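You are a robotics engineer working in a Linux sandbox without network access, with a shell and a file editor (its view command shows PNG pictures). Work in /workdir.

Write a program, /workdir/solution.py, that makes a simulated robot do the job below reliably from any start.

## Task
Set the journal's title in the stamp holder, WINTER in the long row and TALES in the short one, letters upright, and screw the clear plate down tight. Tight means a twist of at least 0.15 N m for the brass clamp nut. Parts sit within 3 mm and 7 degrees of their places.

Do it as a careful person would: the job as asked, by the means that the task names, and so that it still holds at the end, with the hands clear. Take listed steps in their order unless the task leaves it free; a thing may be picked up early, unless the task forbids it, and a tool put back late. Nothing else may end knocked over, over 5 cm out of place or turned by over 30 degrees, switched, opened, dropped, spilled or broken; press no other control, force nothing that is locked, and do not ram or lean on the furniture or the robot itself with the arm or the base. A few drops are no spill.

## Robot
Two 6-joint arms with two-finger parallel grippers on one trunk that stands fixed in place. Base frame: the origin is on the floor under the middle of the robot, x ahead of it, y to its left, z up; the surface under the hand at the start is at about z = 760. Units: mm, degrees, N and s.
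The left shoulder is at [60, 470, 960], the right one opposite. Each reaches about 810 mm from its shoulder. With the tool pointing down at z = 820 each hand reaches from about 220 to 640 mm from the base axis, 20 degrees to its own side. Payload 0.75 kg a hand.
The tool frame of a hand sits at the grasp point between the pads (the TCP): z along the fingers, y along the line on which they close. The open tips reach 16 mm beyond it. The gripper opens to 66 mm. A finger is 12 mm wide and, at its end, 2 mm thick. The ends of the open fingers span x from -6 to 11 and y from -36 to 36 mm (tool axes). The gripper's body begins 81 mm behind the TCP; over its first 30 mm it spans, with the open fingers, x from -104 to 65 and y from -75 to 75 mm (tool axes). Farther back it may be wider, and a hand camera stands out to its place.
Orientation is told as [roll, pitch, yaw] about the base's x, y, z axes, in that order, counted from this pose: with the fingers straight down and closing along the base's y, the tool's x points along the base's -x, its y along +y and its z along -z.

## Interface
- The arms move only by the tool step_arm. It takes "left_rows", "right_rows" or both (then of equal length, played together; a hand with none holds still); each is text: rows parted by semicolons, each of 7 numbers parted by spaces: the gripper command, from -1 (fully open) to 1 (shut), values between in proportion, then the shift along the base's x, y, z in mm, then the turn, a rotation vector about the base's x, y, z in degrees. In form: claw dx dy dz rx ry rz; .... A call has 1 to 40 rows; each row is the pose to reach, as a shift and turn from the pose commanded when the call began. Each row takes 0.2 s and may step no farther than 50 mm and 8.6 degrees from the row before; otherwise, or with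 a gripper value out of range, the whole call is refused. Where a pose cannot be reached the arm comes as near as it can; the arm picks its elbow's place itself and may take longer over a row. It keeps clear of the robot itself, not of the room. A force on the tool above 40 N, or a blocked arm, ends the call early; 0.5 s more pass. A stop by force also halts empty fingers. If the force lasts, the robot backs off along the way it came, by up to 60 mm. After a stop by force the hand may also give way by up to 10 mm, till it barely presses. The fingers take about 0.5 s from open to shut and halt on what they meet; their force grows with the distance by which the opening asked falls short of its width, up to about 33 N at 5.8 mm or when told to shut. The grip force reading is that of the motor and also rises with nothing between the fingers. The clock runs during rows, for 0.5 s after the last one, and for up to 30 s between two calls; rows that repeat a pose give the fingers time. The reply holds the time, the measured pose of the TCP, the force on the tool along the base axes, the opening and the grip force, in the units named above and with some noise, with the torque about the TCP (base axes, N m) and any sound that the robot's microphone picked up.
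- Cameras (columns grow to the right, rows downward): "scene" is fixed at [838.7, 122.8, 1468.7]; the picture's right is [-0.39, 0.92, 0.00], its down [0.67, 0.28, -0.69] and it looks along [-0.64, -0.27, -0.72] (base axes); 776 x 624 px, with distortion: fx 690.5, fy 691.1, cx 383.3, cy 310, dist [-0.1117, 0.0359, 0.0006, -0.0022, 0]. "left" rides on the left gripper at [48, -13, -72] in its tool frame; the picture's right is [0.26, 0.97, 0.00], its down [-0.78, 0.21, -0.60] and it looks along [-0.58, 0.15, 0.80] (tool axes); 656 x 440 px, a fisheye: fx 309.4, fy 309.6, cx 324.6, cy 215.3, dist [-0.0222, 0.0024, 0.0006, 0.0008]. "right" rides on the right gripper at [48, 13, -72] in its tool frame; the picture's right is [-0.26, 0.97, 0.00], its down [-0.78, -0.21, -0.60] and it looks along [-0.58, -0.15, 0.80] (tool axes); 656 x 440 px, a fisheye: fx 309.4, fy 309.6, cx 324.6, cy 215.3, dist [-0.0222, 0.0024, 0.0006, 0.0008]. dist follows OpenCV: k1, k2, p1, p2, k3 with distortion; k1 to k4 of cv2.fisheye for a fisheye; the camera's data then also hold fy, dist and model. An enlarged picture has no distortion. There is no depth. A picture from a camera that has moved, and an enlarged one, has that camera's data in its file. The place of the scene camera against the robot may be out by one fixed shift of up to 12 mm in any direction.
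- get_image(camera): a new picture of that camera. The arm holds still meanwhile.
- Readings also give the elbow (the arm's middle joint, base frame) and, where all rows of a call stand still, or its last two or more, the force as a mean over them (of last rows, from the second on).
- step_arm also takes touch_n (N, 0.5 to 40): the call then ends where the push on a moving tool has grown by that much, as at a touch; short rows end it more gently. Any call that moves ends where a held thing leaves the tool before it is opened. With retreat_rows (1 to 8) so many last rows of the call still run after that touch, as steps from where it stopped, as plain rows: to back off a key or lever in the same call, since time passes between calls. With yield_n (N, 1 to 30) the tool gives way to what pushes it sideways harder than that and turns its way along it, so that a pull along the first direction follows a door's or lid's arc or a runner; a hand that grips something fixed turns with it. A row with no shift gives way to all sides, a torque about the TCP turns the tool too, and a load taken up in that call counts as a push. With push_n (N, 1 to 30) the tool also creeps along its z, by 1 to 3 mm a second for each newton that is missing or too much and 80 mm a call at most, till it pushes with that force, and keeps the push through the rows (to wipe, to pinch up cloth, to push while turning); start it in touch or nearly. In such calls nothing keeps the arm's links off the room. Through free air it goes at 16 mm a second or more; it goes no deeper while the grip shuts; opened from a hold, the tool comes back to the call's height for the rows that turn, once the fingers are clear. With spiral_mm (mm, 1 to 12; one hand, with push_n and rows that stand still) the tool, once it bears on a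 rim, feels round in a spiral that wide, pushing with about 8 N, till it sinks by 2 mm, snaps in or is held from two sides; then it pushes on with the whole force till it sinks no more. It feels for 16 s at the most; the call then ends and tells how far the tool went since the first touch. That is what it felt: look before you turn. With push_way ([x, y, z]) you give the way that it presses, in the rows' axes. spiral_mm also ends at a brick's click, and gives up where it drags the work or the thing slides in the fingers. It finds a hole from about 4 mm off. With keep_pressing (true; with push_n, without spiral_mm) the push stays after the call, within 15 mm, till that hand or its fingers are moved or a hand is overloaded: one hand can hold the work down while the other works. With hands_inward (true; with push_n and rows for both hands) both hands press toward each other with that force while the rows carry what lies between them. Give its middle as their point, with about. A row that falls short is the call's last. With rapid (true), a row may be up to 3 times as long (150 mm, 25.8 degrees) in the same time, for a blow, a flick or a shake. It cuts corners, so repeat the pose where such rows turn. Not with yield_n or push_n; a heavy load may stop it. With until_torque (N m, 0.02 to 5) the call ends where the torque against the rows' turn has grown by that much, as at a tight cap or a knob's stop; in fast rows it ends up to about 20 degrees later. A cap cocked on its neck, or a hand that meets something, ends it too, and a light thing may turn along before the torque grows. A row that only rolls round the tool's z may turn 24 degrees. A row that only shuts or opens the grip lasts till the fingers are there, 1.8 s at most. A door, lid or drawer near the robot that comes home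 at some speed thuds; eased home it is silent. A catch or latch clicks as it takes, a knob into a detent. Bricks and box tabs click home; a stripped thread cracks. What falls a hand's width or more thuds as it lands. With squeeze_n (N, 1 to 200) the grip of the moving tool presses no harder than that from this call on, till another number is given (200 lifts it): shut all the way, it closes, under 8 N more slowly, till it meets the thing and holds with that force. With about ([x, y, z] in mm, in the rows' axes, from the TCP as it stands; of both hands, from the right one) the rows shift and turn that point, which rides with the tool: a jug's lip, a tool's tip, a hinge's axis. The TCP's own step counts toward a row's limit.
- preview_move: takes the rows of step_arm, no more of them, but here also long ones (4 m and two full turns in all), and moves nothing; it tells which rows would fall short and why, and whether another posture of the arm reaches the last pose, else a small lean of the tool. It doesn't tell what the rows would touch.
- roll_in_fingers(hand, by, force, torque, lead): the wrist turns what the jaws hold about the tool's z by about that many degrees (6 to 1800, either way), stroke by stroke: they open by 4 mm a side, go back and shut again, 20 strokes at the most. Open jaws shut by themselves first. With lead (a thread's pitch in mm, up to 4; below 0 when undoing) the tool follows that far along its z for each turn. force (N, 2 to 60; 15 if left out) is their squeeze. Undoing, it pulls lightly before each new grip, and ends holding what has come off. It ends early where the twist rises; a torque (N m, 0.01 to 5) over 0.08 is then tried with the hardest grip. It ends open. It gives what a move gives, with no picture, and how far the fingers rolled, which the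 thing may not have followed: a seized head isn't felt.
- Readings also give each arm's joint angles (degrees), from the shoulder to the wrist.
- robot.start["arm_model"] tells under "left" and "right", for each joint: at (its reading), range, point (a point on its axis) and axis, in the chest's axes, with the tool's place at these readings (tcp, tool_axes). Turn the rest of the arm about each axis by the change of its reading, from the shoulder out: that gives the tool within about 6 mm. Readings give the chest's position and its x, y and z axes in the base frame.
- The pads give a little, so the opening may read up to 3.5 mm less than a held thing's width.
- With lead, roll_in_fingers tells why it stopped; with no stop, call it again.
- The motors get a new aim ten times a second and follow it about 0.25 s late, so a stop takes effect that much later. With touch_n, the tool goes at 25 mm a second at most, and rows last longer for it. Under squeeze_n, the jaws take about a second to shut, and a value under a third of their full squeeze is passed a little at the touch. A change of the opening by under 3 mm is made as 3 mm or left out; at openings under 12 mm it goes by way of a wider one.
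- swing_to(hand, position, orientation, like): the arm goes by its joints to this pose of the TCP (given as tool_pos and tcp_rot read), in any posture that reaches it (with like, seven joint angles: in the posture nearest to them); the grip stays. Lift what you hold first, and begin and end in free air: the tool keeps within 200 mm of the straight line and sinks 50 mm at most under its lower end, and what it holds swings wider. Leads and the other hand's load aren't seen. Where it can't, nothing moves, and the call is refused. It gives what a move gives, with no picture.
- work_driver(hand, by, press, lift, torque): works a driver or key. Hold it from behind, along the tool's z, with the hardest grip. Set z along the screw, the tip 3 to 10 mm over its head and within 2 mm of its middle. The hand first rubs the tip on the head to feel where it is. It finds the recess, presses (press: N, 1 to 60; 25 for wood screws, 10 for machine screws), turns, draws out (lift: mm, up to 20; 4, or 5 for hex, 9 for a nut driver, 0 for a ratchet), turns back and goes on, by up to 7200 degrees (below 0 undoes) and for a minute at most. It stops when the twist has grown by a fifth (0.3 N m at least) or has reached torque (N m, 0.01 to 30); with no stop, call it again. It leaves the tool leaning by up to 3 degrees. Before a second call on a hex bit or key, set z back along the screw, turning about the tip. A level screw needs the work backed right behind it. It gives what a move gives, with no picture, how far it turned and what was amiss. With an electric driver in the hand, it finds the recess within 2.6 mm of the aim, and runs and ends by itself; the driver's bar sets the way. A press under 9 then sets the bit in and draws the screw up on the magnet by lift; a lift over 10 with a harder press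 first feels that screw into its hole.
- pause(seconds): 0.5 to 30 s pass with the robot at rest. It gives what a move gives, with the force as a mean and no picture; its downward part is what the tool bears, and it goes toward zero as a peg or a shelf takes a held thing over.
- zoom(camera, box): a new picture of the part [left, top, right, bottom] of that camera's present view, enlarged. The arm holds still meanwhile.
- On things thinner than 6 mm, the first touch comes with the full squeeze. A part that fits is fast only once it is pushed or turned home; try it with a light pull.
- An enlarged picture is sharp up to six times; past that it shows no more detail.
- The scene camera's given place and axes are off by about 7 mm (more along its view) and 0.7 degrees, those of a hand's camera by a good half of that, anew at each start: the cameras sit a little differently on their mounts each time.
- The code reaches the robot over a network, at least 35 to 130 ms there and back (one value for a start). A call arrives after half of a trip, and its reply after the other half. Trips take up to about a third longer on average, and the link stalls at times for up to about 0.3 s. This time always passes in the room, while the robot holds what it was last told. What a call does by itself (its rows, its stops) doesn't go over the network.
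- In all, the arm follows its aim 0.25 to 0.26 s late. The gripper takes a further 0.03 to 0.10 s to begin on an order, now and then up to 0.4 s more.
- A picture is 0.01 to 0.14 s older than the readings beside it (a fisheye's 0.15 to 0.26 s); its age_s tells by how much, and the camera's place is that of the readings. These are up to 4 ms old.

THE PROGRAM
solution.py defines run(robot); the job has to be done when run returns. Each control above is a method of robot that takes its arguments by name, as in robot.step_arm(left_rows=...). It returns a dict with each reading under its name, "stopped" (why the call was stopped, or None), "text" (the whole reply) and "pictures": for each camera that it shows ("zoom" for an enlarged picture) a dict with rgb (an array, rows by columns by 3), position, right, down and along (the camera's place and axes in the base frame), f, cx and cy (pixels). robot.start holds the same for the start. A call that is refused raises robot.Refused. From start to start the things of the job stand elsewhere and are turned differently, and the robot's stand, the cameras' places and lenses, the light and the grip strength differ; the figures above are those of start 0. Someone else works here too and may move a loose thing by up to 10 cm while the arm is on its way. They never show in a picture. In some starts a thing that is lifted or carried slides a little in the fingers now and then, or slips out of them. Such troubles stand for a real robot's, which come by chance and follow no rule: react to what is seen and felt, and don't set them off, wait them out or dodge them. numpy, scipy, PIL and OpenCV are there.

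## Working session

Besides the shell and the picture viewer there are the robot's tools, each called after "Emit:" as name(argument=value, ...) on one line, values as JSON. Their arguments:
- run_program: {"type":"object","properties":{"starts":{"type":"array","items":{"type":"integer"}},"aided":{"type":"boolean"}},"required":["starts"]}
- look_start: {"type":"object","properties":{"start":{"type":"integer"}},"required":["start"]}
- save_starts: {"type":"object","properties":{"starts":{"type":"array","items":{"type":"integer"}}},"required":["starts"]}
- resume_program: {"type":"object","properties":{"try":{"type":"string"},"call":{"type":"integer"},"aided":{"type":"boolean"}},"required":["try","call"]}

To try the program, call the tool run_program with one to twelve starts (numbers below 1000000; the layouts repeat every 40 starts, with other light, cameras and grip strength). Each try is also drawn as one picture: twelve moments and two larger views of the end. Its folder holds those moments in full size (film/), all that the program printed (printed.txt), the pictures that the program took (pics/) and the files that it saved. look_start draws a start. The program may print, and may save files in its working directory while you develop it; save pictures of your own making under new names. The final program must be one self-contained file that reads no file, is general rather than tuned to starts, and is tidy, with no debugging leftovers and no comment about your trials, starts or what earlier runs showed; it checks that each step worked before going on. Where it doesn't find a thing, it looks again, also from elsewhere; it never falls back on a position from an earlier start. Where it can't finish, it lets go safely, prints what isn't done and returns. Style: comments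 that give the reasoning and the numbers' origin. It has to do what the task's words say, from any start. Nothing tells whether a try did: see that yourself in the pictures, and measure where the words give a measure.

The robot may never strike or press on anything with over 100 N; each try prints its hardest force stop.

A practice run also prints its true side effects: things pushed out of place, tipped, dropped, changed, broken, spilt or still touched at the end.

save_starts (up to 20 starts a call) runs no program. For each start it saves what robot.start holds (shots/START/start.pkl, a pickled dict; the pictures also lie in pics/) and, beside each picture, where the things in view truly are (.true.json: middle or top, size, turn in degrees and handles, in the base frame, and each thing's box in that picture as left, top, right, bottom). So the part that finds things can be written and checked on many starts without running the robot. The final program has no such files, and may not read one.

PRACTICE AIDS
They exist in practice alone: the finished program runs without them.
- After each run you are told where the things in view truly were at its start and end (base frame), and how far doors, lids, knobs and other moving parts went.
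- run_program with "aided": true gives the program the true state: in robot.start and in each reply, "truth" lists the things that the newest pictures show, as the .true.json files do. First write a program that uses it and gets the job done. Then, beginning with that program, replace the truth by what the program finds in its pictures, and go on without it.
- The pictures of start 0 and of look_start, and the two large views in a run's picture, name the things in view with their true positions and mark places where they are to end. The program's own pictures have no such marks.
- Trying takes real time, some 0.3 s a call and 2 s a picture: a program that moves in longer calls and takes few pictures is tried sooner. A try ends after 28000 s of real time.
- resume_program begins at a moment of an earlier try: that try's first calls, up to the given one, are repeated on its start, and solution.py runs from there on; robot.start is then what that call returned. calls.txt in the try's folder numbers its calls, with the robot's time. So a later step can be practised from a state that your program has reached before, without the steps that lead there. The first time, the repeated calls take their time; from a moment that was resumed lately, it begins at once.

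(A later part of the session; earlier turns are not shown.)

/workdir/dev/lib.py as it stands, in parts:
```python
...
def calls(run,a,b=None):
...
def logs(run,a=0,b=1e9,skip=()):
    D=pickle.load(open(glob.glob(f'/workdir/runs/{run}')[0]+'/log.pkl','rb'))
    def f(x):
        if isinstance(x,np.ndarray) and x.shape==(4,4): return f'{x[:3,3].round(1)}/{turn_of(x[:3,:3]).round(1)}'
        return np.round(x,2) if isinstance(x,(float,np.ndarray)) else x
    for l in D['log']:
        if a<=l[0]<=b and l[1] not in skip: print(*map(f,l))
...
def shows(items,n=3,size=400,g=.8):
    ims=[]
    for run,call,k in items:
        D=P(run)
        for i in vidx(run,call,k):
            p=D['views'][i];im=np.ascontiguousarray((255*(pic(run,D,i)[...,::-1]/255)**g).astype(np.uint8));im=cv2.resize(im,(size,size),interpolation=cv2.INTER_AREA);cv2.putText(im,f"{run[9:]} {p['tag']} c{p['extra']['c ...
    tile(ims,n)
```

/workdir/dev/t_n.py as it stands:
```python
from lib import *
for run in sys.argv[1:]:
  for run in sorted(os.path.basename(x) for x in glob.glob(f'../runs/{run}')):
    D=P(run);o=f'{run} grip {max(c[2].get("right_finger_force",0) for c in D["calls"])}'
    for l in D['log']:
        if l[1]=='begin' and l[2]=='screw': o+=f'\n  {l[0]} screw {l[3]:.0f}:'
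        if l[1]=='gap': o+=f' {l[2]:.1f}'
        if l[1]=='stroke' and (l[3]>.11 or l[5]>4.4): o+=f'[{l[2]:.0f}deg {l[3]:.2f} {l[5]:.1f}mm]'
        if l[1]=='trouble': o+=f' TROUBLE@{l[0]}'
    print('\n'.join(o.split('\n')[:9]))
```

```bash
cd /workdir/dev; python3 t_n.py 028* 029*; cat > t_c.py <<'E'
from lib import *
calls('029_start108',1131,1170);logs('029_start108')
shows([('029_start108',1170,3)],3,400)
E
python3 t_c.py | cut -c1-190; head -c 900 ../runs/029_start108/printed.txt
```

```text
028_start115 grip 20.8 5.5 4.7 4.2 3.2 2.7 1.1 0.2 -0.5[155deg 0.21 1.8mm] 1.0[285deg 0.19 0.9mm] -1.1[10deg 0.22 0.1mm]
029_start108 grip 21.6
1131 step 2185.8 glide/travel/nut_on l [299.7 361.5 960.7] d[-0.3 -0.4  0.7] rot0.2 w23.0 F[0.0, 0.3, 0.2] r [495.3 -73.7 882.9] d[-0.7  1.2  5.2] rot0.7 w50.2 F[-2.4, -0.5, 0.3] 
1133 zoom  nut_on/screw/go 
1134 step 2193.3 glide/travel/fit_nut r [ 556.8 -403.8  817.7] d[-1.1 -0.3  1. ] rot0.1 w50.2 F[-6.7, -0.2, -0.7] 
1136 zoom  fit_nut/screw/go 
1137 step 2195.8 grip/grip_on/take r [ 557.1 -403.6  818.1] d[-0.8 -0.1  1.4] rot0.1 w32.1 F[-1.9, -0.7, -0.4] 
1138 step 2197.6 glide/settle/reach_down r [ 557.3 -403.   800.8] d[-0.2  0.3  0.5] rot0.1 w32.1 F[1.8, -0.9, -1.6] 
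1139 step 2198.9 glide/lower/reach_down r [ 556.9 -403.1  794.2] d[-0.6  0.2 -0. ] rot0.1 w32.1 F[-5.7, -0.6, -1.6] 
1140 step 2200.3 glide/lower/reach_down r [ 557.8 -403.4  788.7] d[ 0.3 -0.1  0.4] rot0.3 w32.1 F[-1.0, 0.3, -2.4] 
1141 step 2201.8 glide/lower/reach_down r [ 556.9 -403.2  782.4] d[-0.6  0.1 -0. ] rot0.2 w32.1 F[-0.2, -0.3, -0.8] 
1142 step 2203.2 grip/shut/grip_on 
1143 step 2205.4 glide/take/fit_nut r [ 557.4 -403.3  804.1] d[-0.   0.  -0.3] rot0.3 w22.6 F[2.8, 0.2, -2.7] 
1144 step 2211.9 glide/travel/fit_nut r [ 503.1 -103.9  879. ] d[-2.3  0.1 -3.4] rot0.5 w22.6 F[1.5, 1.2, -1.1] 
1145 swin 2212.7 swing/renew_command/travel r [ 504.  -103.9  881.3] d[-1.4  0.1 -1.1] rot0.3 w22.6 F[-6.2, -4.7, -3.4] 
1147 zoom  fit_nut/screw/go 
1148 step 2216.7 glide/travel/fit_nut r [495.1 -74.1 884.4] d[ 0.5 -0.1  1.7] rot0.5 w22.6 F[7.9, 7.4, 0.3] 
1149 step 2218.8 glide/settle/fit_nut r [495.  -74.9 862.6] d[ 0.3 -0.8  5. ] rot0.4 w22.6 F[-10.4, -9.3, -0.9] 
1150 step 2220.8 glide/settle/fit_nut r [494.8 -73.8 862.9] d[0.1 0.3 5.2] rot0.6 w22.6 F[-12.6, -11.0, -1.5] 
1151 step 2223.0 glide/settle/fit_nut r [494.6 -74.5 860.8] d[-0.1 -0.4  3.2] rot0.3 w22.6 F[4.3, 4.1, 0.7] 
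1152 step 2224.2 glide/lower/fit_nut r [495.6 -73.7 857.5] d[0.9 0.3 2.8] rot0.6 w22.6 F[3.4, 3.3, 2.0] 
1153 step 2225.3 glide/lower/fit_nut r [494.8 -73.5 855.5] d[0.2 0.5 3.8] rot0.5 w22.6 F[-12.6, -11.2, -1.2] 
1154 step 2226.5 glide/lower/fit_nut r [494.4 -74.  848.3] d[-0.2  0.  -0.4] rot0.2 w22.6 F[-11.0, -8.6, -1.8] 
1155 step 2227.7 glide/lower/fit_nut r [494.2 -74.4 844.4] d[-0.4 -0.4 -1.3] rot0.2 w22.6 F[0.3, 0.1, -0.2] 
1156 step 2228.8 glide/lower/fit_nut 
1157 step 2230.0 glide/lower/fit_nut r [494.4 -74.4 842. ] d[-0.2 -0.4  2.4] rot0.2 w22.2 F[6.4, 7.2, 7.1] 
1158 step 2231.2 glide/lower/fit_nut r [494.4 -74.2 842. ] d[-0.2 -0.2  4.7] rot0.2 w22.2 F[-4.4, -4.0, 5.0] 
1159 step 2232.3 glide/lower/fit_nut r [494.6 -74.2 841.9] d[-0.  -0.1  7. ] rot0.3 w22.2 F[-0.7, -0.7, 10.5] 
1160 step 2233.5 glide/lower/fit_nut r [494.6 -74.2 839.4] d[-0.  -0.1  6.8] rot0.4 w22.2 F[-10.8, -10.3, 2.0] 
1161 step 2235.7 glide/fit_nut/screw r [495.9 -77.3 848.8] d[ 1.2 -3.2 -3.8] rot0.5 w22.2 F[-11.1, -10.2, -6.2] 
1162 step 2237.4 glide/travel/fit_nut r [483.7 -85.8 847.9] d[-20.2  16.8 -34.8] rot4.5 w22.6 F[-12.8, -13.0, -7.1] stopped in row 6 (right hand): the force on the tool passed its limit at 4
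1163 swin 2238.2 swing/anchor/glide r [482.6 -85.9 845.4] d[-1.1 -0.1 -4.4] rot0.3 w22.4 F[6.8, 5.4, -4.6] 
1136 nut 0.85 [-0.48  0.16  2.07]
1147 nut 0.86 [-0.5   0.07 -0.26]
1147 holder 0.08 0.8941583 7 [-2.1 -0.1  0. ]/[0. 0. 0.]
1160 nut left 1.79
^^
  File "solution.py", line 966, in travel
    self.glide((overhead(self.aim), 12), (overhead(goal), 28), (goal, 12))
    ~~~~~~~~~~^^^^^^^^^^^^^^^^^^^^^^^^^^^^^^^^^^^^^^^^^^^^^^^^^^^^^^^^^^^^
  File "solution.py", line 961, in glide
    self.send(commands + [commands[-1], self.command_for(joints, 0)])
    ~~~~~~~~~^^^^^^^^^^^^^^^^^^^^^^^^^^^^^^^^^^^^^^^^^^^^^^^^^^^^^^^^
  File "solution.py", line 936, in send
    raise Trouble(f"the {self.side} arm did not get there: {reason}")
<run_path>.Trouble: the right arm did not get there: stopped in row 6 (right hand): the force on the tool passed its limit at 40 N (the readings are from after the stop); the commanded pose is now the measured one
```

View /workdir/dev/p.png

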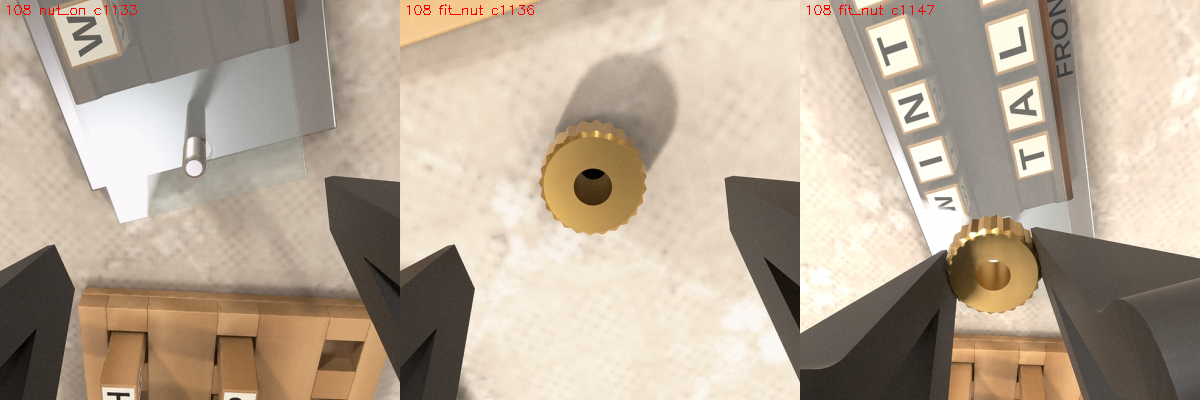

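```bash
cd /workdir; wc -l src/*.py; ls dev runs | head -120
```

```text
   97 src/a_base.py
  236 src/b_view.py
  203 src/c1_labels.py
  124 src/c2_holder.py
  100 src/c3_parts.py
  384 src/d_arm.py
  139 src/e_plan.py
  564 src/f_job.py
 1847 total
dev:
arm.pkl
base.py
build.py
e1.py
e10.py
e11.py
e2.py
e3.py
e4.py
e5.py
e6.py
e7.py
e8.py
e9.py
ed.py
f_job_old.py
full.py
glyph.pkl
h.py
h2.pkl
h3.pkl
h4.pkl
hold.pkl
kin0.py
lab.pkl
lab.py
lib.py
m0.png
m1.png
m2.png
m3.png
mont.py
names.py
p.png
p1.png
patch.pkl
plot.py
res.py
survey.py
t.py
t2.py
t3.py
t_a.py
t_a2.py
t_arm.py
t_b.py
t_bundle.py
t_c.py
t_c3.py
t_c4.py
t_c5.py
t_cal1.py
t_cal2.py
t_f1.py
t_f2.py
t_fr.py
t_glyph0.py
t_glyph1.py
t_h2.py
t_h3.py
t_h4.py
t_hf.py
t_hl.py
t_holder.py
t_id.py
t_id2.py
t_ih.py
t_ih2.py
t_ih3.py
t_lab.py
t_ly.py
t_n.py
t_pa.py
t_pl.py
t_plan.py
t_scale.py
t_scat.py
t_st.py
util.py
vis.py

runs:
002_start1
004_start0
005_start0
006_start0
006_start1
006_start2
007_start0
008_start0
008_start1
008_start10
008_start21
008_start3
008_start7
009_start0
009_start1
009_start10
009_start21
009_start3
009_start7
010_start0
010_start10
010_start11
010_start28
010_start3
010_start30
011_start3
011_start4
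012_start3
012_start4
013_start0
013_start28
013_start4
014_start0
015_start0
015_start28
015_start3
015_start4
```

```bash
cd /workdir; cat src/f_job.py
```

```text
# ---------------------------------------------------------------- the job

class Stamp:
    def __init__(self, letter, frame):
        self.letter, self.frame = letter, frame

    def is_at(self, letter, goal):
        """In its pocket a stamp has no play to speak of; caught on the rim it is 14 mm too high."""
        period = 180 if letter in TURNABLE else 360
        return (self.letter == letter and apart(self.frame, goal) < 4.5
                and self.frame[2, 3] < goal[2, 3] + 7
                and abs(wrapped(yaw_of(self.frame) - yaw_of(goal), period)) < 6)

    def stands_in(self, holder):
        return self.letter is not None and within(*at(inverse(holder), self.frame[:3, 3])[:2], 62, 34)


def stamps_in(views):
    return [Stamp(*thing) for thing in merged([found for view in views for found in standing_stamps(view)], 14)]


class Job:
    def __init__(self, robot):
        self.arms = self.left, self.right = Arm(robot, "left"), Arm(robot, "right")
        self.holder = self.home = self.rack = self.plate = self.table = self.working = None
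        self.stamps, self.nuts, self.surveys = [], [], 0
        self.covered = False                            # whether the plate is on the holder
        self.load = None                                # the grasp on what is held, and places for it
        self.seated = set()                             # the studs whose nut has met the plate

    # ------------------------------------------------------------ looking

    def use(self, arm):
        """The arms share the middle of the table, so the idle one keeps to its side."""
        if self.working not in (None, arm):
            self.working.park()
        self.working = arm
        return arm

    def look_at(self, arm, point, distance, heading, box=WIDE):
        """A view of a point, with the heading nearest to that one which can be reached."""
        headings = heading + np.array([0, 30, -30, 60, -60, 90, -90, 120, -120, 150, -150, 180])
        tool = next(arm.vantages(np.asarray(point, float), distance, headings), None)
        if tool is None:
            return []
        self.use(arm).travel(tool)
        return [arm.look(box)]

    def scan(self):
        """Views of all the table within reach, from other places and sides each time."""
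        views = []
        for arm in self.arms:
            arm.opening, side = WIDE_OPEN, np.sign(arm.shoulder[1])
            for row, x in enumerate((300, 420, 540)):
                line = np.arange(-560, 270, 160) + 80 * ((row + self.surveys) % 2)
                for y in line[(side * line > -100) & (line < 270)][::(-1) ** row]:
                    heading = 90 * abs((len(views) + self.surveys) % 6 - 3) - 135
                    views += self.look_at(arm, (x, y, TABLE + 30), 230, heading)
        self.surveys += 1
        return views

    def survey(self):
        """Takes stock of everything afresh."""
        views = self.scan()
        if self.table is None and calibrate(self.arms, views) > 1:
            raise Trouble("the hand cameras' pictures do not agree on the table")
        self.table = open_table(views)
        self.find_stamps(views)
        spotted = spot_holder(views, (430, -170), 230)[0]
        self.find_holder(holder_under(self.stamps), self.holder, spotted, spotted @ flat(0, 0, 0, 180))
        self.plate = None if self.covered else find_plate(views)
        self.nuts = [frame for _, frame in merged([found for view in views for found in nuts_in(view)], 20)
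                     if min(apart(frame, self.holder @ pose((x, 0, 0))) for x in (-STUD_X, STUD_X)) > 12]

    def find_stamps(self, views):
        self.stamps = stamps_in(views)
        frames = [stamp.frame for stamp in self.stamps]
        for _, frame in merged([found for view in views for found in lying_stamps(view, frames)], 10):
            self.stamps.append(Stamp(None, frame))
        # From this far heights are good to a few mm only, so take the nearest that can be.
        for stamp in self.stamps:
            height = stamp.frame[2, 3] - TABLE
            if stamp.letter or height < 12:
                stamp.frame = raised(stamp.frame, min(0, 48 - height) if stamp.letter else 7 - height)
        if self.rack is None and frames:
            self.rack = find_rack(views, frames)

    def find_holder(self, *guesses):
        """Measures the holder from close by, and reads what is set in it."""
        for frame in (guess for guess in guesses if guess is not None):
            self.right.opening = WIDE_OPEN
            views = [view for heading in (0, 90, -90)
                     for view in self.look_at(self.right, at(frame, (0, 0, RAILS + 12)), 165, heading)]
            self.stamps = ([stamp for stamp in self.stamps if not stamp.stands_in(frame)]
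                           + [stamp for stamp in stamps_in(views) if stamp.stands_in(frame)])
            found = fit_holder(views, frame, 4, self.title_in(frame), [])
            if found is not None:
                self.holder, self.covered = found, is_covered(views, found)
                return
        raise Trouble("the stamp holder was not found")

    def title_in(self, holder):
        """The part of the title that is set, if the holder has that pose."""
        return [(letter, x, y) for letter, x, y in TITLE if self.covered or any(
            stamp.letter == letter and apart(holder @ pose((x, y, 0)), stamp.frame) < 6 for stamp in self.stamps)]

    def follow_holder(self, views, covers=()):
        """Brings the holder's pose up to date, as it gives way a little to every touch."""
        found = fit_holder(views, self.holder, 3, self.title_in(self.holder), covers)
        if found is None:
            raise Trouble("the holder is not where it was")
        self.holder = found

    def obstacles(self, *others):
        """Everything known on the table, but for the things at those poses."""
        things = ([(stamp.frame, STAMP) for stamp in self.stamps] + [(nut, NUT) for nut in self.nuts]
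                  + [(self.holder, part) for part in HOLDER] + [(self.rack, RACK), (self.plate, PLATE)])
        return Obstacles([at(frame, body) for frame, body in things
                          if frame is not None and not any(frame is other for other in others)])

    # ------------------------------------------------------------ handling

    def reach_down(self, arm, goal, depth):
        """Brings the open fingers down round a thing, whose top the tips pass by that depth."""
        arm.settle(raised(goal, depth + 8), tolerance=1.2)
        # A stretched arm may bounce as if it had met something, but seldom twice.
        if arm.lower(goal, 6) > 4 and arm.lower(goal, 3) > 4:
            raise Trouble("the fingers met something on their way down")

    def grip_on(self, arm, frame, grasp, depth):
        arm.grip(grasp.opening)
        self.reach_down(arm, frame @ grasp.tool, depth)
        self.shut(arm, grasp)

    def shut(self, arm, grasp):
        arm.grip(0)
        # The pads give, so the opening reads up to 3.5 mm short.
        if not -3.5 < arm.width - grasp.width < 2:
            raise Trouble(f"the fingers shut to {arm.width:.0f} mm, not to {grasp.width:.0f}")

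    def take(self, arm, frame, grasp, depth, rests):
        """Picks up a thing and returns its pose in the hand; rests are places for it in need."""
        self.grip_on(arm, frame, grasp, depth)
        along = at(inverse(arm.tool) @ frame @ grasp.tool, PINCH) - PINCH
        self.load = grasp, rests
        arm.glide((raised(arm.aim, 22), 4))
        return pose(along * (1, 0, 1)) @ inverse(grasp.tool)

    def let_go(self, arm, opening):
        arm.grip(opening)
        self.load = None
        arm.glide((raised(arm.aim, 18), 4), (raised(arm.aim, 36), 8))

    def draw_holder(self):
        """Draws the holder nearer by a stud if an upright hand can't work that stud's nut.

        The holder follows by about half the stud's way and turns by 0.4 degrees a mm,
        so 50 mm keep it well inside the task's 5 cm and 30 degrees.
        """
        arm = self.right
        stud = max((self.holder @ pose((x, 0, STUD_TOP)) for x in (-STUD_X, STUD_X)),
                   key=lambda stud: length(stud[:3, 3] - arm.shoulder))
        inward = (arm.shoulder - stud[:3, 3]) * (1, 1, 0)
        if self.home is not None or length(inward) < UPRIGHT_REACH + 5:
            return
        across = self.holder[:3, 1] * (self.holder[:3, 1] @ inward)
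        way = pose(min(length(inward) - UPRIGHT_REACH, 50) * unit(inward + 0.5 * across))
        obstacles = self.obstacles(self.holder)
        swept = at(way @ self.holder, filled(HOLDER[0], 8))
        if any(Obstacles([at(stamp.frame, STAMP)]).gaps(swept).min() < 5
               for stamp in self.stamps if not stamp.stands_in(self.holder)):
            return
        choice = cheapest((effort(arm, grasp, stud, obstacles) + effort(arm, grasp, way @ stud, obstacles), grasp)
                          for grasp in STUD_GRASPS)
        if choice is None:
            raise Trouble("the holder is out of reach")
        grasp = choice[1]
        self.use(arm).travel(raised(stud @ grasp.tool, 40))
        self.grip_on(arm, stud, grasp, STUD_DEPTH)
        self.home, self.holder = self.holder, None
        arm.glide((way @ arm.aim, 2))
        self.let_go(arm, grasp.opening + 8)
        self.survey()
        NOTE("drawn", way, inverse(self.home) @ self.holder)

    # ------------------------------------------------------------ the letters

    def pockets(self):
        return [(letter, self.holder @ pose((x, y, TYPE_HIGH))) for letter, x, y in TITLE]

    def next_move(self):
        """The simplest move that brings the title on, as (stamp, move); None when it is set."""
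        pockets = self.pockets()
        loose = [stamp for stamp in self.stamps if not any(stamp.is_at(*pocket) for pocket in pockets)]
        empty = [pocket for pocket in pockets if not any(stamp.is_at(*pocket) for stamp in self.stamps)]
        if not empty:
            return None
        wanted = [(stamp, goal) for letter, goal in empty for stamp in loose if stamp.letter == letter]

        def planner(stamp):
            return Planner(self.arms, self.obstacles(stamp.frame), self.table)

        def is_free(goal, stamp):
            return self.obstacles(stamp.frame, self.holder).gaps(at(goal, [(0, 0, -30)]))[0] > 7

        for stamp, move in itertools.chain(
                ((stamp, planner(stamp).to_pocket(stamp.frame, goal)) for stamp, goal in wanted if is_free(goal, stamp)),
                ((stamp, planner(stamp).toward_pocket(stamp.frame, goal)) for stamp, goal in wanted
                 if not planner(stamp).to_pocket(stamp.frame, goal) or apart(stamp.frame, self.holder) < 70),
                ((stamp, planner(stamp).stand_up(stamp.frame)) for stamp in loose if stamp.letter is None)):
            if move:
                return stamp, move
        raise Trouble("no stamp was found, or could be reached, for " + " ".join(letter for letter, _ in empty))

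    def sight(self, stamp, arm, near):
        """Brings up to date the pose of a stamp that should be near a pose.

        The hand looks from where it is, unless the stamp is lying, then from two other sides.
        """
        others = [other.frame for other in self.stamps if other is not stamp and other.letter]
        heading = yaw_of(arm.aim) + 180
        for turned in (0, 120) if is_lying(near) else (None, 0, 120):
            middle = middle_of(near) if is_lying(near) else near[:3, 3]
            for view in [arm.look(CLOSE)] if turned is None else self.look_at(arm, middle, 160, heading + turned, CLOSE):
                for letter, frame, _ in lying_stamps(view, others) if is_lying(near) else standing_stamps(view):
                    if apart(frame, near) < 9:
                        stamp.letter, stamp.frame = letter, frame
                        return
        raise Trouble(f"a stamp ({stamp.letter or 'lying'}) is not where it should be")

    def move_stamp(self, stamp, arm, grasp, goal):
        letter, planned = stamp.letter, stamp.frame
        hover = raised(planned @ grasp.tool, 65 if is_lying(planned) else 42)
        self.use(arm).opening = 50
        arm.travel(hover)
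        self.sight(stamp, arm, planned)
        if arm.aim is not hover:
            arm.travel(hover)
        if letter and letter in TURNABLE and abs(wrapped(yaw_of(stamp.frame) - yaw_of(planned))) > 90:
            stamp.frame = stamp.frame @ flat(0, 0, 0, 180)
        if stamp.letter != letter or length(turn_of(planned[:3, :3].T @ stamp.frame[:3, :3])) > 8:
            return
        self.stamps.remove(stamp)
        planner = Planner(self.arms, self.obstacles(), self.table)
        held = self.take(arm, stamp.frame, grasp, 13, planner.rests(not is_lying(planned)) + [stamp.frame])
        if apart(goal, self.holder) < 60:
            goal = self.insert(arm, held, inverse(self.holder) @ goal)
        else:
            self.set_down(arm, held, goal)
        self.let_go(arm, grasp.opening)
        stamp.frame = goal
        self.stamps.append(stamp)
        if not is_lying(goal):
            self.sight(stamp, arm, goal)

    def in_hand(self, view, held):
        frame = held_stamp(view, view.tool @ held)
        if frame is None:
            raise Trouble("the stamp's label is not to be seen in the fingers")
        return inverse(view.tool) @ frame

    def set_down(self, arm, held, rest):
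        # A touch too high up may mean that the stamp has slid since it was looked at.
        for _ in range(2):
            arm.travel(raised(rest @ inverse(held), 30))
            if not is_lying(rest):
                held = self.in_hand(arm.look(CLOSE), held)
            goal = rest @ inverse(held)
            arm.glide((raised(goal, 22), 4), (raised(goal, 12), 4))
            if arm.lower(raised(goal, -10), 3) < 17:
                return
        raise Trouble("the stamp met something above the table")

    def insert(self, arm, held, place):
        """Puts the held stamp down to the floor of a pocket; returns the pocket's pose."""
        for _ in range(4):
            # From here the foot clears the set stamps by 16 mm, even if it has slid.
            arm.travel(raised(self.holder @ place @ inverse(held), 58))
            view = arm.look(CLOSE)
            held = self.in_hand(view, held)
            NOTE("held", held)
            self.follow_holder([view], [at(view.tool @ held, STAMP)])
            goal, foot = self.holder @ place @ inverse(held), at(held, (0, 0, -42))
            # The gap to a neighbour is 3 mm; the pocket's rim is RAILS - FLOOR above the goal.
            arm.settle(raised(goal, 49), foot, 1.5)
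            if arm.lower(raised(goal, RAILS - FLOOR + 12), 7) < 3:
                arm.settle(raised(goal, RAILS - FLOOR + 6), foot)
                left = arm.lower(goal)
                # The rubber foot is narrower than the wood, which may catch on the rim.
                for radius in (1.5, 2.2, 3):
                    if 4 < left < RAILS - FLOOR - 2.5:
                        arm.stir(radius)
                        left = arm.lower(goal)
                        NOTE("stir", radius, left)
                if left < 6:
                    return self.holder @ place
            arm.glide((raised(arm.aim, 20), 4))
        raise Trouble("a stamp does not go into its pocket")

    def set_letters(self):
        for _ in range(60):
            step = self.next_move()
            if step is None:
                self.find_holder(self.holder)
                step = self.next_move()
            if step is None:
                return
            stamp, (_, arm, grasp, goal) = step
            self.move_stamp(stamp, arm, grasp, goal)
        raise Trouble("the stamps do not stay where they are put")

    # ------------------------------------------------------------ the plate

    def plate_near(self, views, near):
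        frame, share, count = fit(views, near, plate_edges, (4, 4, 4, 0.1, 0.1, 3), (6, 3, 1.5, 0.7))
        NOTE("plate", share, count, inverse(near) @ frame)
        if share < 0.55 or count < 40:
            raise Trouble("the clear plate is not where it should be")
        return frame

    def take_plate(self, place):
        """Picks the plate up so that it can be put in that place; returns its pose in the hand."""
        arm = self.right
        arm.opening = WIDE_OPEN
        if self.plate is None:
            raise Trouble("the clear plate was not found")
        views = [view for x in (-60, 60) for heading in (-90, 90)
                 for view in self.look_at(arm, at(self.plate, (x, 0, 0)), 150, heading)]
        self.plate = self.plate_near(views, self.plate)
        # The tips pass under the plate if it lies on its ribs; on the table they must stay higher.
        higher, obstacles = max(0, TABLE + 1 + PLATE_DEPTH - self.plate[2, 3]), self.obstacles(self.plate)
        choice = cheapest((effort(arm, grasp, raised(plate, higher + 3), obstacles)
                           + effort(arm, grasp, place, Obstacles([])), grasp, plate)
                          for grasp in PLATE_GRASPS for plate in (self.plate, self.plate @ flat(0, 0, 0, 180)))
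        if choice is None:
            raise Trouble("the clear plate is out of reach")
        _, grasp, plate = choice
        arm.opening = grasp.opening
        arm.travel(raised(plate @ grasp.tool, 45))
        self.plate_near([arm.look(BEHIND)], plate)
        self.plate = None
        return self.take(arm, raised(plate, higher), grasp, PLATE_DEPTH, [raised(plate, higher)]) @ pose((0, 0, -higher))

    def lay_plate(self):
        arm, place = self.right, pose((0, 0, PLATE_HIGH))
        held = self.take_plate(self.holder @ place)
        for _ in range(3):
            arm.travel(raised(self.holder @ place @ inverse(held), 40))
            view = arm.look(BEHIND)
            # If it is not to be seen, touch has to tell whether it has slid in the fingers.
            seen = held_plate(view, view.tool @ held)
            held = held if seen is None else inverse(view.tool) @ seen
            self.follow_holder([arm.look(WIDE)])
            goal = self.holder @ place @ inverse(held)
            # The studs stand 17.5 mm over the stamps, and the plate's holes leave 2 mm round them.
            arm.settle(raised(goal, 27), held[:3, 3], 0.7, 0.3)
            left = arm.lower(goal)
            for radius in (2, 3.5):
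                if left > 3:
                    arm.stir(radius)
                    left = arm.lower(goal)
            NOTE("plate left", left)
            # With one end on a stud it would be 7 mm too high.
            if left < 6:
                break
            arm.glide((raised(arm.aim, 20), 4))
        else:
            raise Trouble("the clear plate does not go over the studs")
        self.let_go(arm, WIDE_OPEN)
        self.find_holder(self.holder)
        if not self.covered:
            raise Trouble("the clear plate is not on the holder")

    # ------------------------------------------------------------ the nuts

    def nut_near(self, view, near, within=6):
        """The nut that a view shows near a pose; it is given the same turn."""
        view = view.unmasked()
        fits = [fit([view], guess, nut_edges, (6, 6, 8, 0.1, 0.1, 0.1), (4, 2, 1, 0.6))
                for guess in [near] + [frame for _, frame, _ in nuts_in(view)]]
        for frame, share, _ in sorted(fits, key=lambda result: -result[1]):
            if share > 0.55 and length(frame[:3, 3] - near[:3, 3]) < within:
                NOTE("nut", share, frame[:3, 3] - near[:3, 3])
                return pose(frame[:3, 3], near[:3, :3])
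        raise Trouble("a nut is not where it should be")

    def over_stud(self, x):
        """The place of a nut that is down on its stud, turned so that the hand's camera sees the title."""
        places = [self.holder @ flat(x, 0, NUT_HIGH, 90 - 90 * np.sign(x) + yaw) for yaw in (0, 30, -30, 60, -60)]
        place = next((place for place in places if self.right.reaches(place @ NUT_GRASP.tool)), None)
        if place is None:
            raise Trouble("a stud is out of reach")
        return place

    def fit_nut(self, x):
        """Puts a loose nut on the stud at x."""
        arm = self.use(self.right)
        choice = cheapest((effort(arm, NUT_GRASP, turned, self.obstacles(nut)) + 0.01 * abs(yaw), nut, turned)
                          for nut in self.nuts for yaw in range(-180, 180, 30) for turned in [flat(*nut[:3, 3], yaw)])
        if choice is None:
            raise Trouble("no nut was found, or could be reached")
        _, nut, turned = choice
        arm.opening = 50
        arm.travel(raised(turned @ NUT_GRASP.tool, 36))
        turned = self.nut_near(arm.look(CLOSE), turned, 15)
        held = self.take(arm, turned, NUT_GRASP, NUT_DEPTH, [turned])
        self.nuts = [other for other in self.nuts if other is not nut]
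        for _ in range(3):
            # A little inward of the stud more of the title is in view.
            inward = pose(-0.4 * x * self.holder[:3, 0])
            arm.travel(raised(inward @ self.over_stud(x) @ inverse(held), 45))
            view = arm.look(WIDE)
            held = inverse(view.tool) @ self.nut_near(view, view.tool @ held, 10)
            self.follow_holder([view], [at(view.tool @ held, NUT)])
            goal = self.over_stud(x) @ inverse(held)
            arm.travel(raised(goal, 45))
            arm.settle(raised(goal, 20), held[:3, 3], 0.7)
            # The nut comes to rest on the thread 6.3 mm over its place, on the stud's tip at 11.5.
            left = arm.lower(raised(goal, 2), 3) + 2
            if left > 9:
                arm.stir(2)
                left = arm.lower(raised(goal, 2), 3) + 2
            NOTE("nut left", left)
            if 4 < left < 9:
                self.let_go(arm, NUT_GRASP.opening + 8)
                return
            arm.glide((raised(arm.aim, 20), 4))
        raise Trouble("a nut does not go onto its stud")

    def centre_on(self, nut, x):
        """Winds the hand back for a stroke and centres it on the nut at stud x; returns the nut's pose."""
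        arm = self.right
        arm.grip(NUT_GRASP.opening + 12)
        arm.twist(-STROKE / 2, 20)
        nut = self.nut_near(arm.look(CLOSE), flat(*nut[:3, 3], yaw_of(arm.aim) + 180))
        # Each stroke drags this end of the holder by a millimetre, round a point near the other.
        dx, dy, _ = (nut[:3, 3] - at(self.holder, (-0.65 * x, 0, 0))) * np.sign(x)
        self.holder = flat(*nut[:2, 3], self.holder[2, 3], angle_of(dy, dx)) @ pose((-x, 0, 0))
        goal = nut @ NUT_GRASP.tool
        arm.renew_command()
        arm.settle(goal, PINCH, 0.8, 5)
        arm.lower(raised(goal, 0.5), 2)
        return nut

    def stroke(self, x, angle, gap):
        """Turns the nut at x on by up to that angle; returns the angle turned, and whether it is tight."""
        arm = self.right
        self.shut(arm, NUT_GRASP)
        if gap > 5.5:
            # A light push, so that the thread takes.
            arm.glide((raised(arm.aim, -2), 4))
        # The fingers slip at 0.011 N m for each newton of their grip, which is 20 N or more.
        aim = np.clip(0.009 * arm.reply["right_finger_force"], TIGHT + 0.04, TIGHT + 0.12)
        turned, most, start = 0, 0, arm.tool @ pose(PINCH)
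        while turned < angle and most < aim:
            # A free nut takes up to 0.1 N m; on the plate that grows by 0.004 a degree.
            step = min(105 if gap > 3 else 5 if x in self.seated else 20, angle - turned)
            arm.roll(step)
            turned, most = turned + step, max(most, arm.torque)
            if most > 0.115 and gap <= 3:
                self.seated.add(x)
            # Fingers that slip roll off sideways, and would drag the holder along.
            if apart(arm.tool @ pose(PINCH), start) > (3 if x in self.seated else 4.5):
                break
        NOTE("stroke", turned, most, aim, apart(arm.tool @ pose(PINCH), start))
        arm.twist(arm.joints[5], 8)
        return turned, most > TIGHT + 0.03

    def nut_on(self, x):
        """Looks at the stud at x; returns the pose of the nut on it, or None."""
        arm = self.use(self.right)
        arm.opening = 50
        arm.travel(raised(self.over_stud(x) @ NUT_GRASP.tool, 40))
        with contextlib.suppress(Trouble):
            return self.nut_near(arm.look(CLOSE), raised(self.over_stud(x), 3), 10)
        return None

    def screw(self, x, spare=None):
        """Screws a nut down tight at x, or till a spare gap is left; returns how far it turned."""
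        arm, total, nut = self.right, 0, self.nut_on(x)
        if nut is None:
            self.fit_nut(x)
            nut = self.nut_on(x)
        if nut is None:
            raise Trouble("a nut did not stay on its stud")
        arm.grip(NUT_GRASP.opening)
        self.reach_down(arm, nut @ NUT_GRASP.tool, NUT_DEPTH)
        for _ in range(18):
            nut = self.centre_on(nut, x)
            gap = nut[2, 3] - self.holder[2, 3] - NUT_HIGH
            NOTE("gap", gap)
            if spare is not None and gap < spare + 0.25:
                break
            turned, tight = self.stroke(x, STROKE if spare is None else min(STROKE, 360 * (gap - spare) / LEAD), gap)
            total, nut = total + turned, raised(nut, -LEAD * turned / 360)
            if tight and gap - LEAD * turned / 360 > 3:
                raise Trouble("a nut is stiff before it is down on the plate")
            if tight:
                break
        else:
            raise Trouble("a nut does not get tight")
        self.let_go(arm, NUT_GRASP.opening + 8)
        return total

    def clamp(self):
        """The studs stand beyond the stamps, so one nut alone would tip the plate: the first
        stops just short of it, and then they are tightened by turns till one no longer gives."""
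        first, second = STUD_X, -STUD_X
        self.screw(first, spare=1.0)
        self.screw(second)
        self.screw(first)
        for x in (second, first, second):
            if self.screw(x) < 35:
                break

    # ------------------------------------------------------------ the whole

    def withdraw(self):
        """Puts down what is in the hand, and takes the hand up out of the way."""
        arm = self.working
        if self.load is not None and arm.width > 8:
            grasp, rests = self.load
            goal = min(rests, key=lambda rest: effort(arm, grasp, rest, self.obstacles())) @ grasp.tool
            arm.travel(raised(goal, 30))
            arm.lower(raised(goal, -10), 3)
        self.let_go(arm, min(arm.width + 9, WIDE_OPEN))
        arm.travel(overhead(arm.aim))

    def attempt(self):
        """Takes stock and does what is left to do."""
        for arm in self.arms:
            if arm.command is None:
                self.use(arm).anchor()
        self.survey()
        if not self.covered:
            self.draw_holder()
            self.set_letters()
            # Again, in case a stamp stood in its way.
            self.draw_holder()
            self.lay_plate()
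        self.clamp()

    def left_to_do(self):
        if self.covered:
            return "screwing the plate down"
        return "setting the title, and screwing the plate down"


def run(robot):
    job, troubles, done = Job(robot), [], False
    # After a trouble the job is taken up from a fresh look, unless that has stopped helping.
    while not done and len(troubles) < 16 and not (len(troubles) > 3 and len(set(troubles[-4:])) == 1):
        try:
            job.attempt()
            done = True
        except (Trouble, robot.Refused) as trouble:
            print(f"Trouble: {trouble}.")
            NOTE("trouble", str(trouble))
            troubles.append(str(trouble))
            with contextlib.suppress(Trouble, robot.Refused):
                job.withdraw()
    with contextlib.suppress(Trouble, robot.Refused):
        job.working.park()
    print("The title is set and clamped." if done else f"Not done: {job.left_to_do()}.")
```

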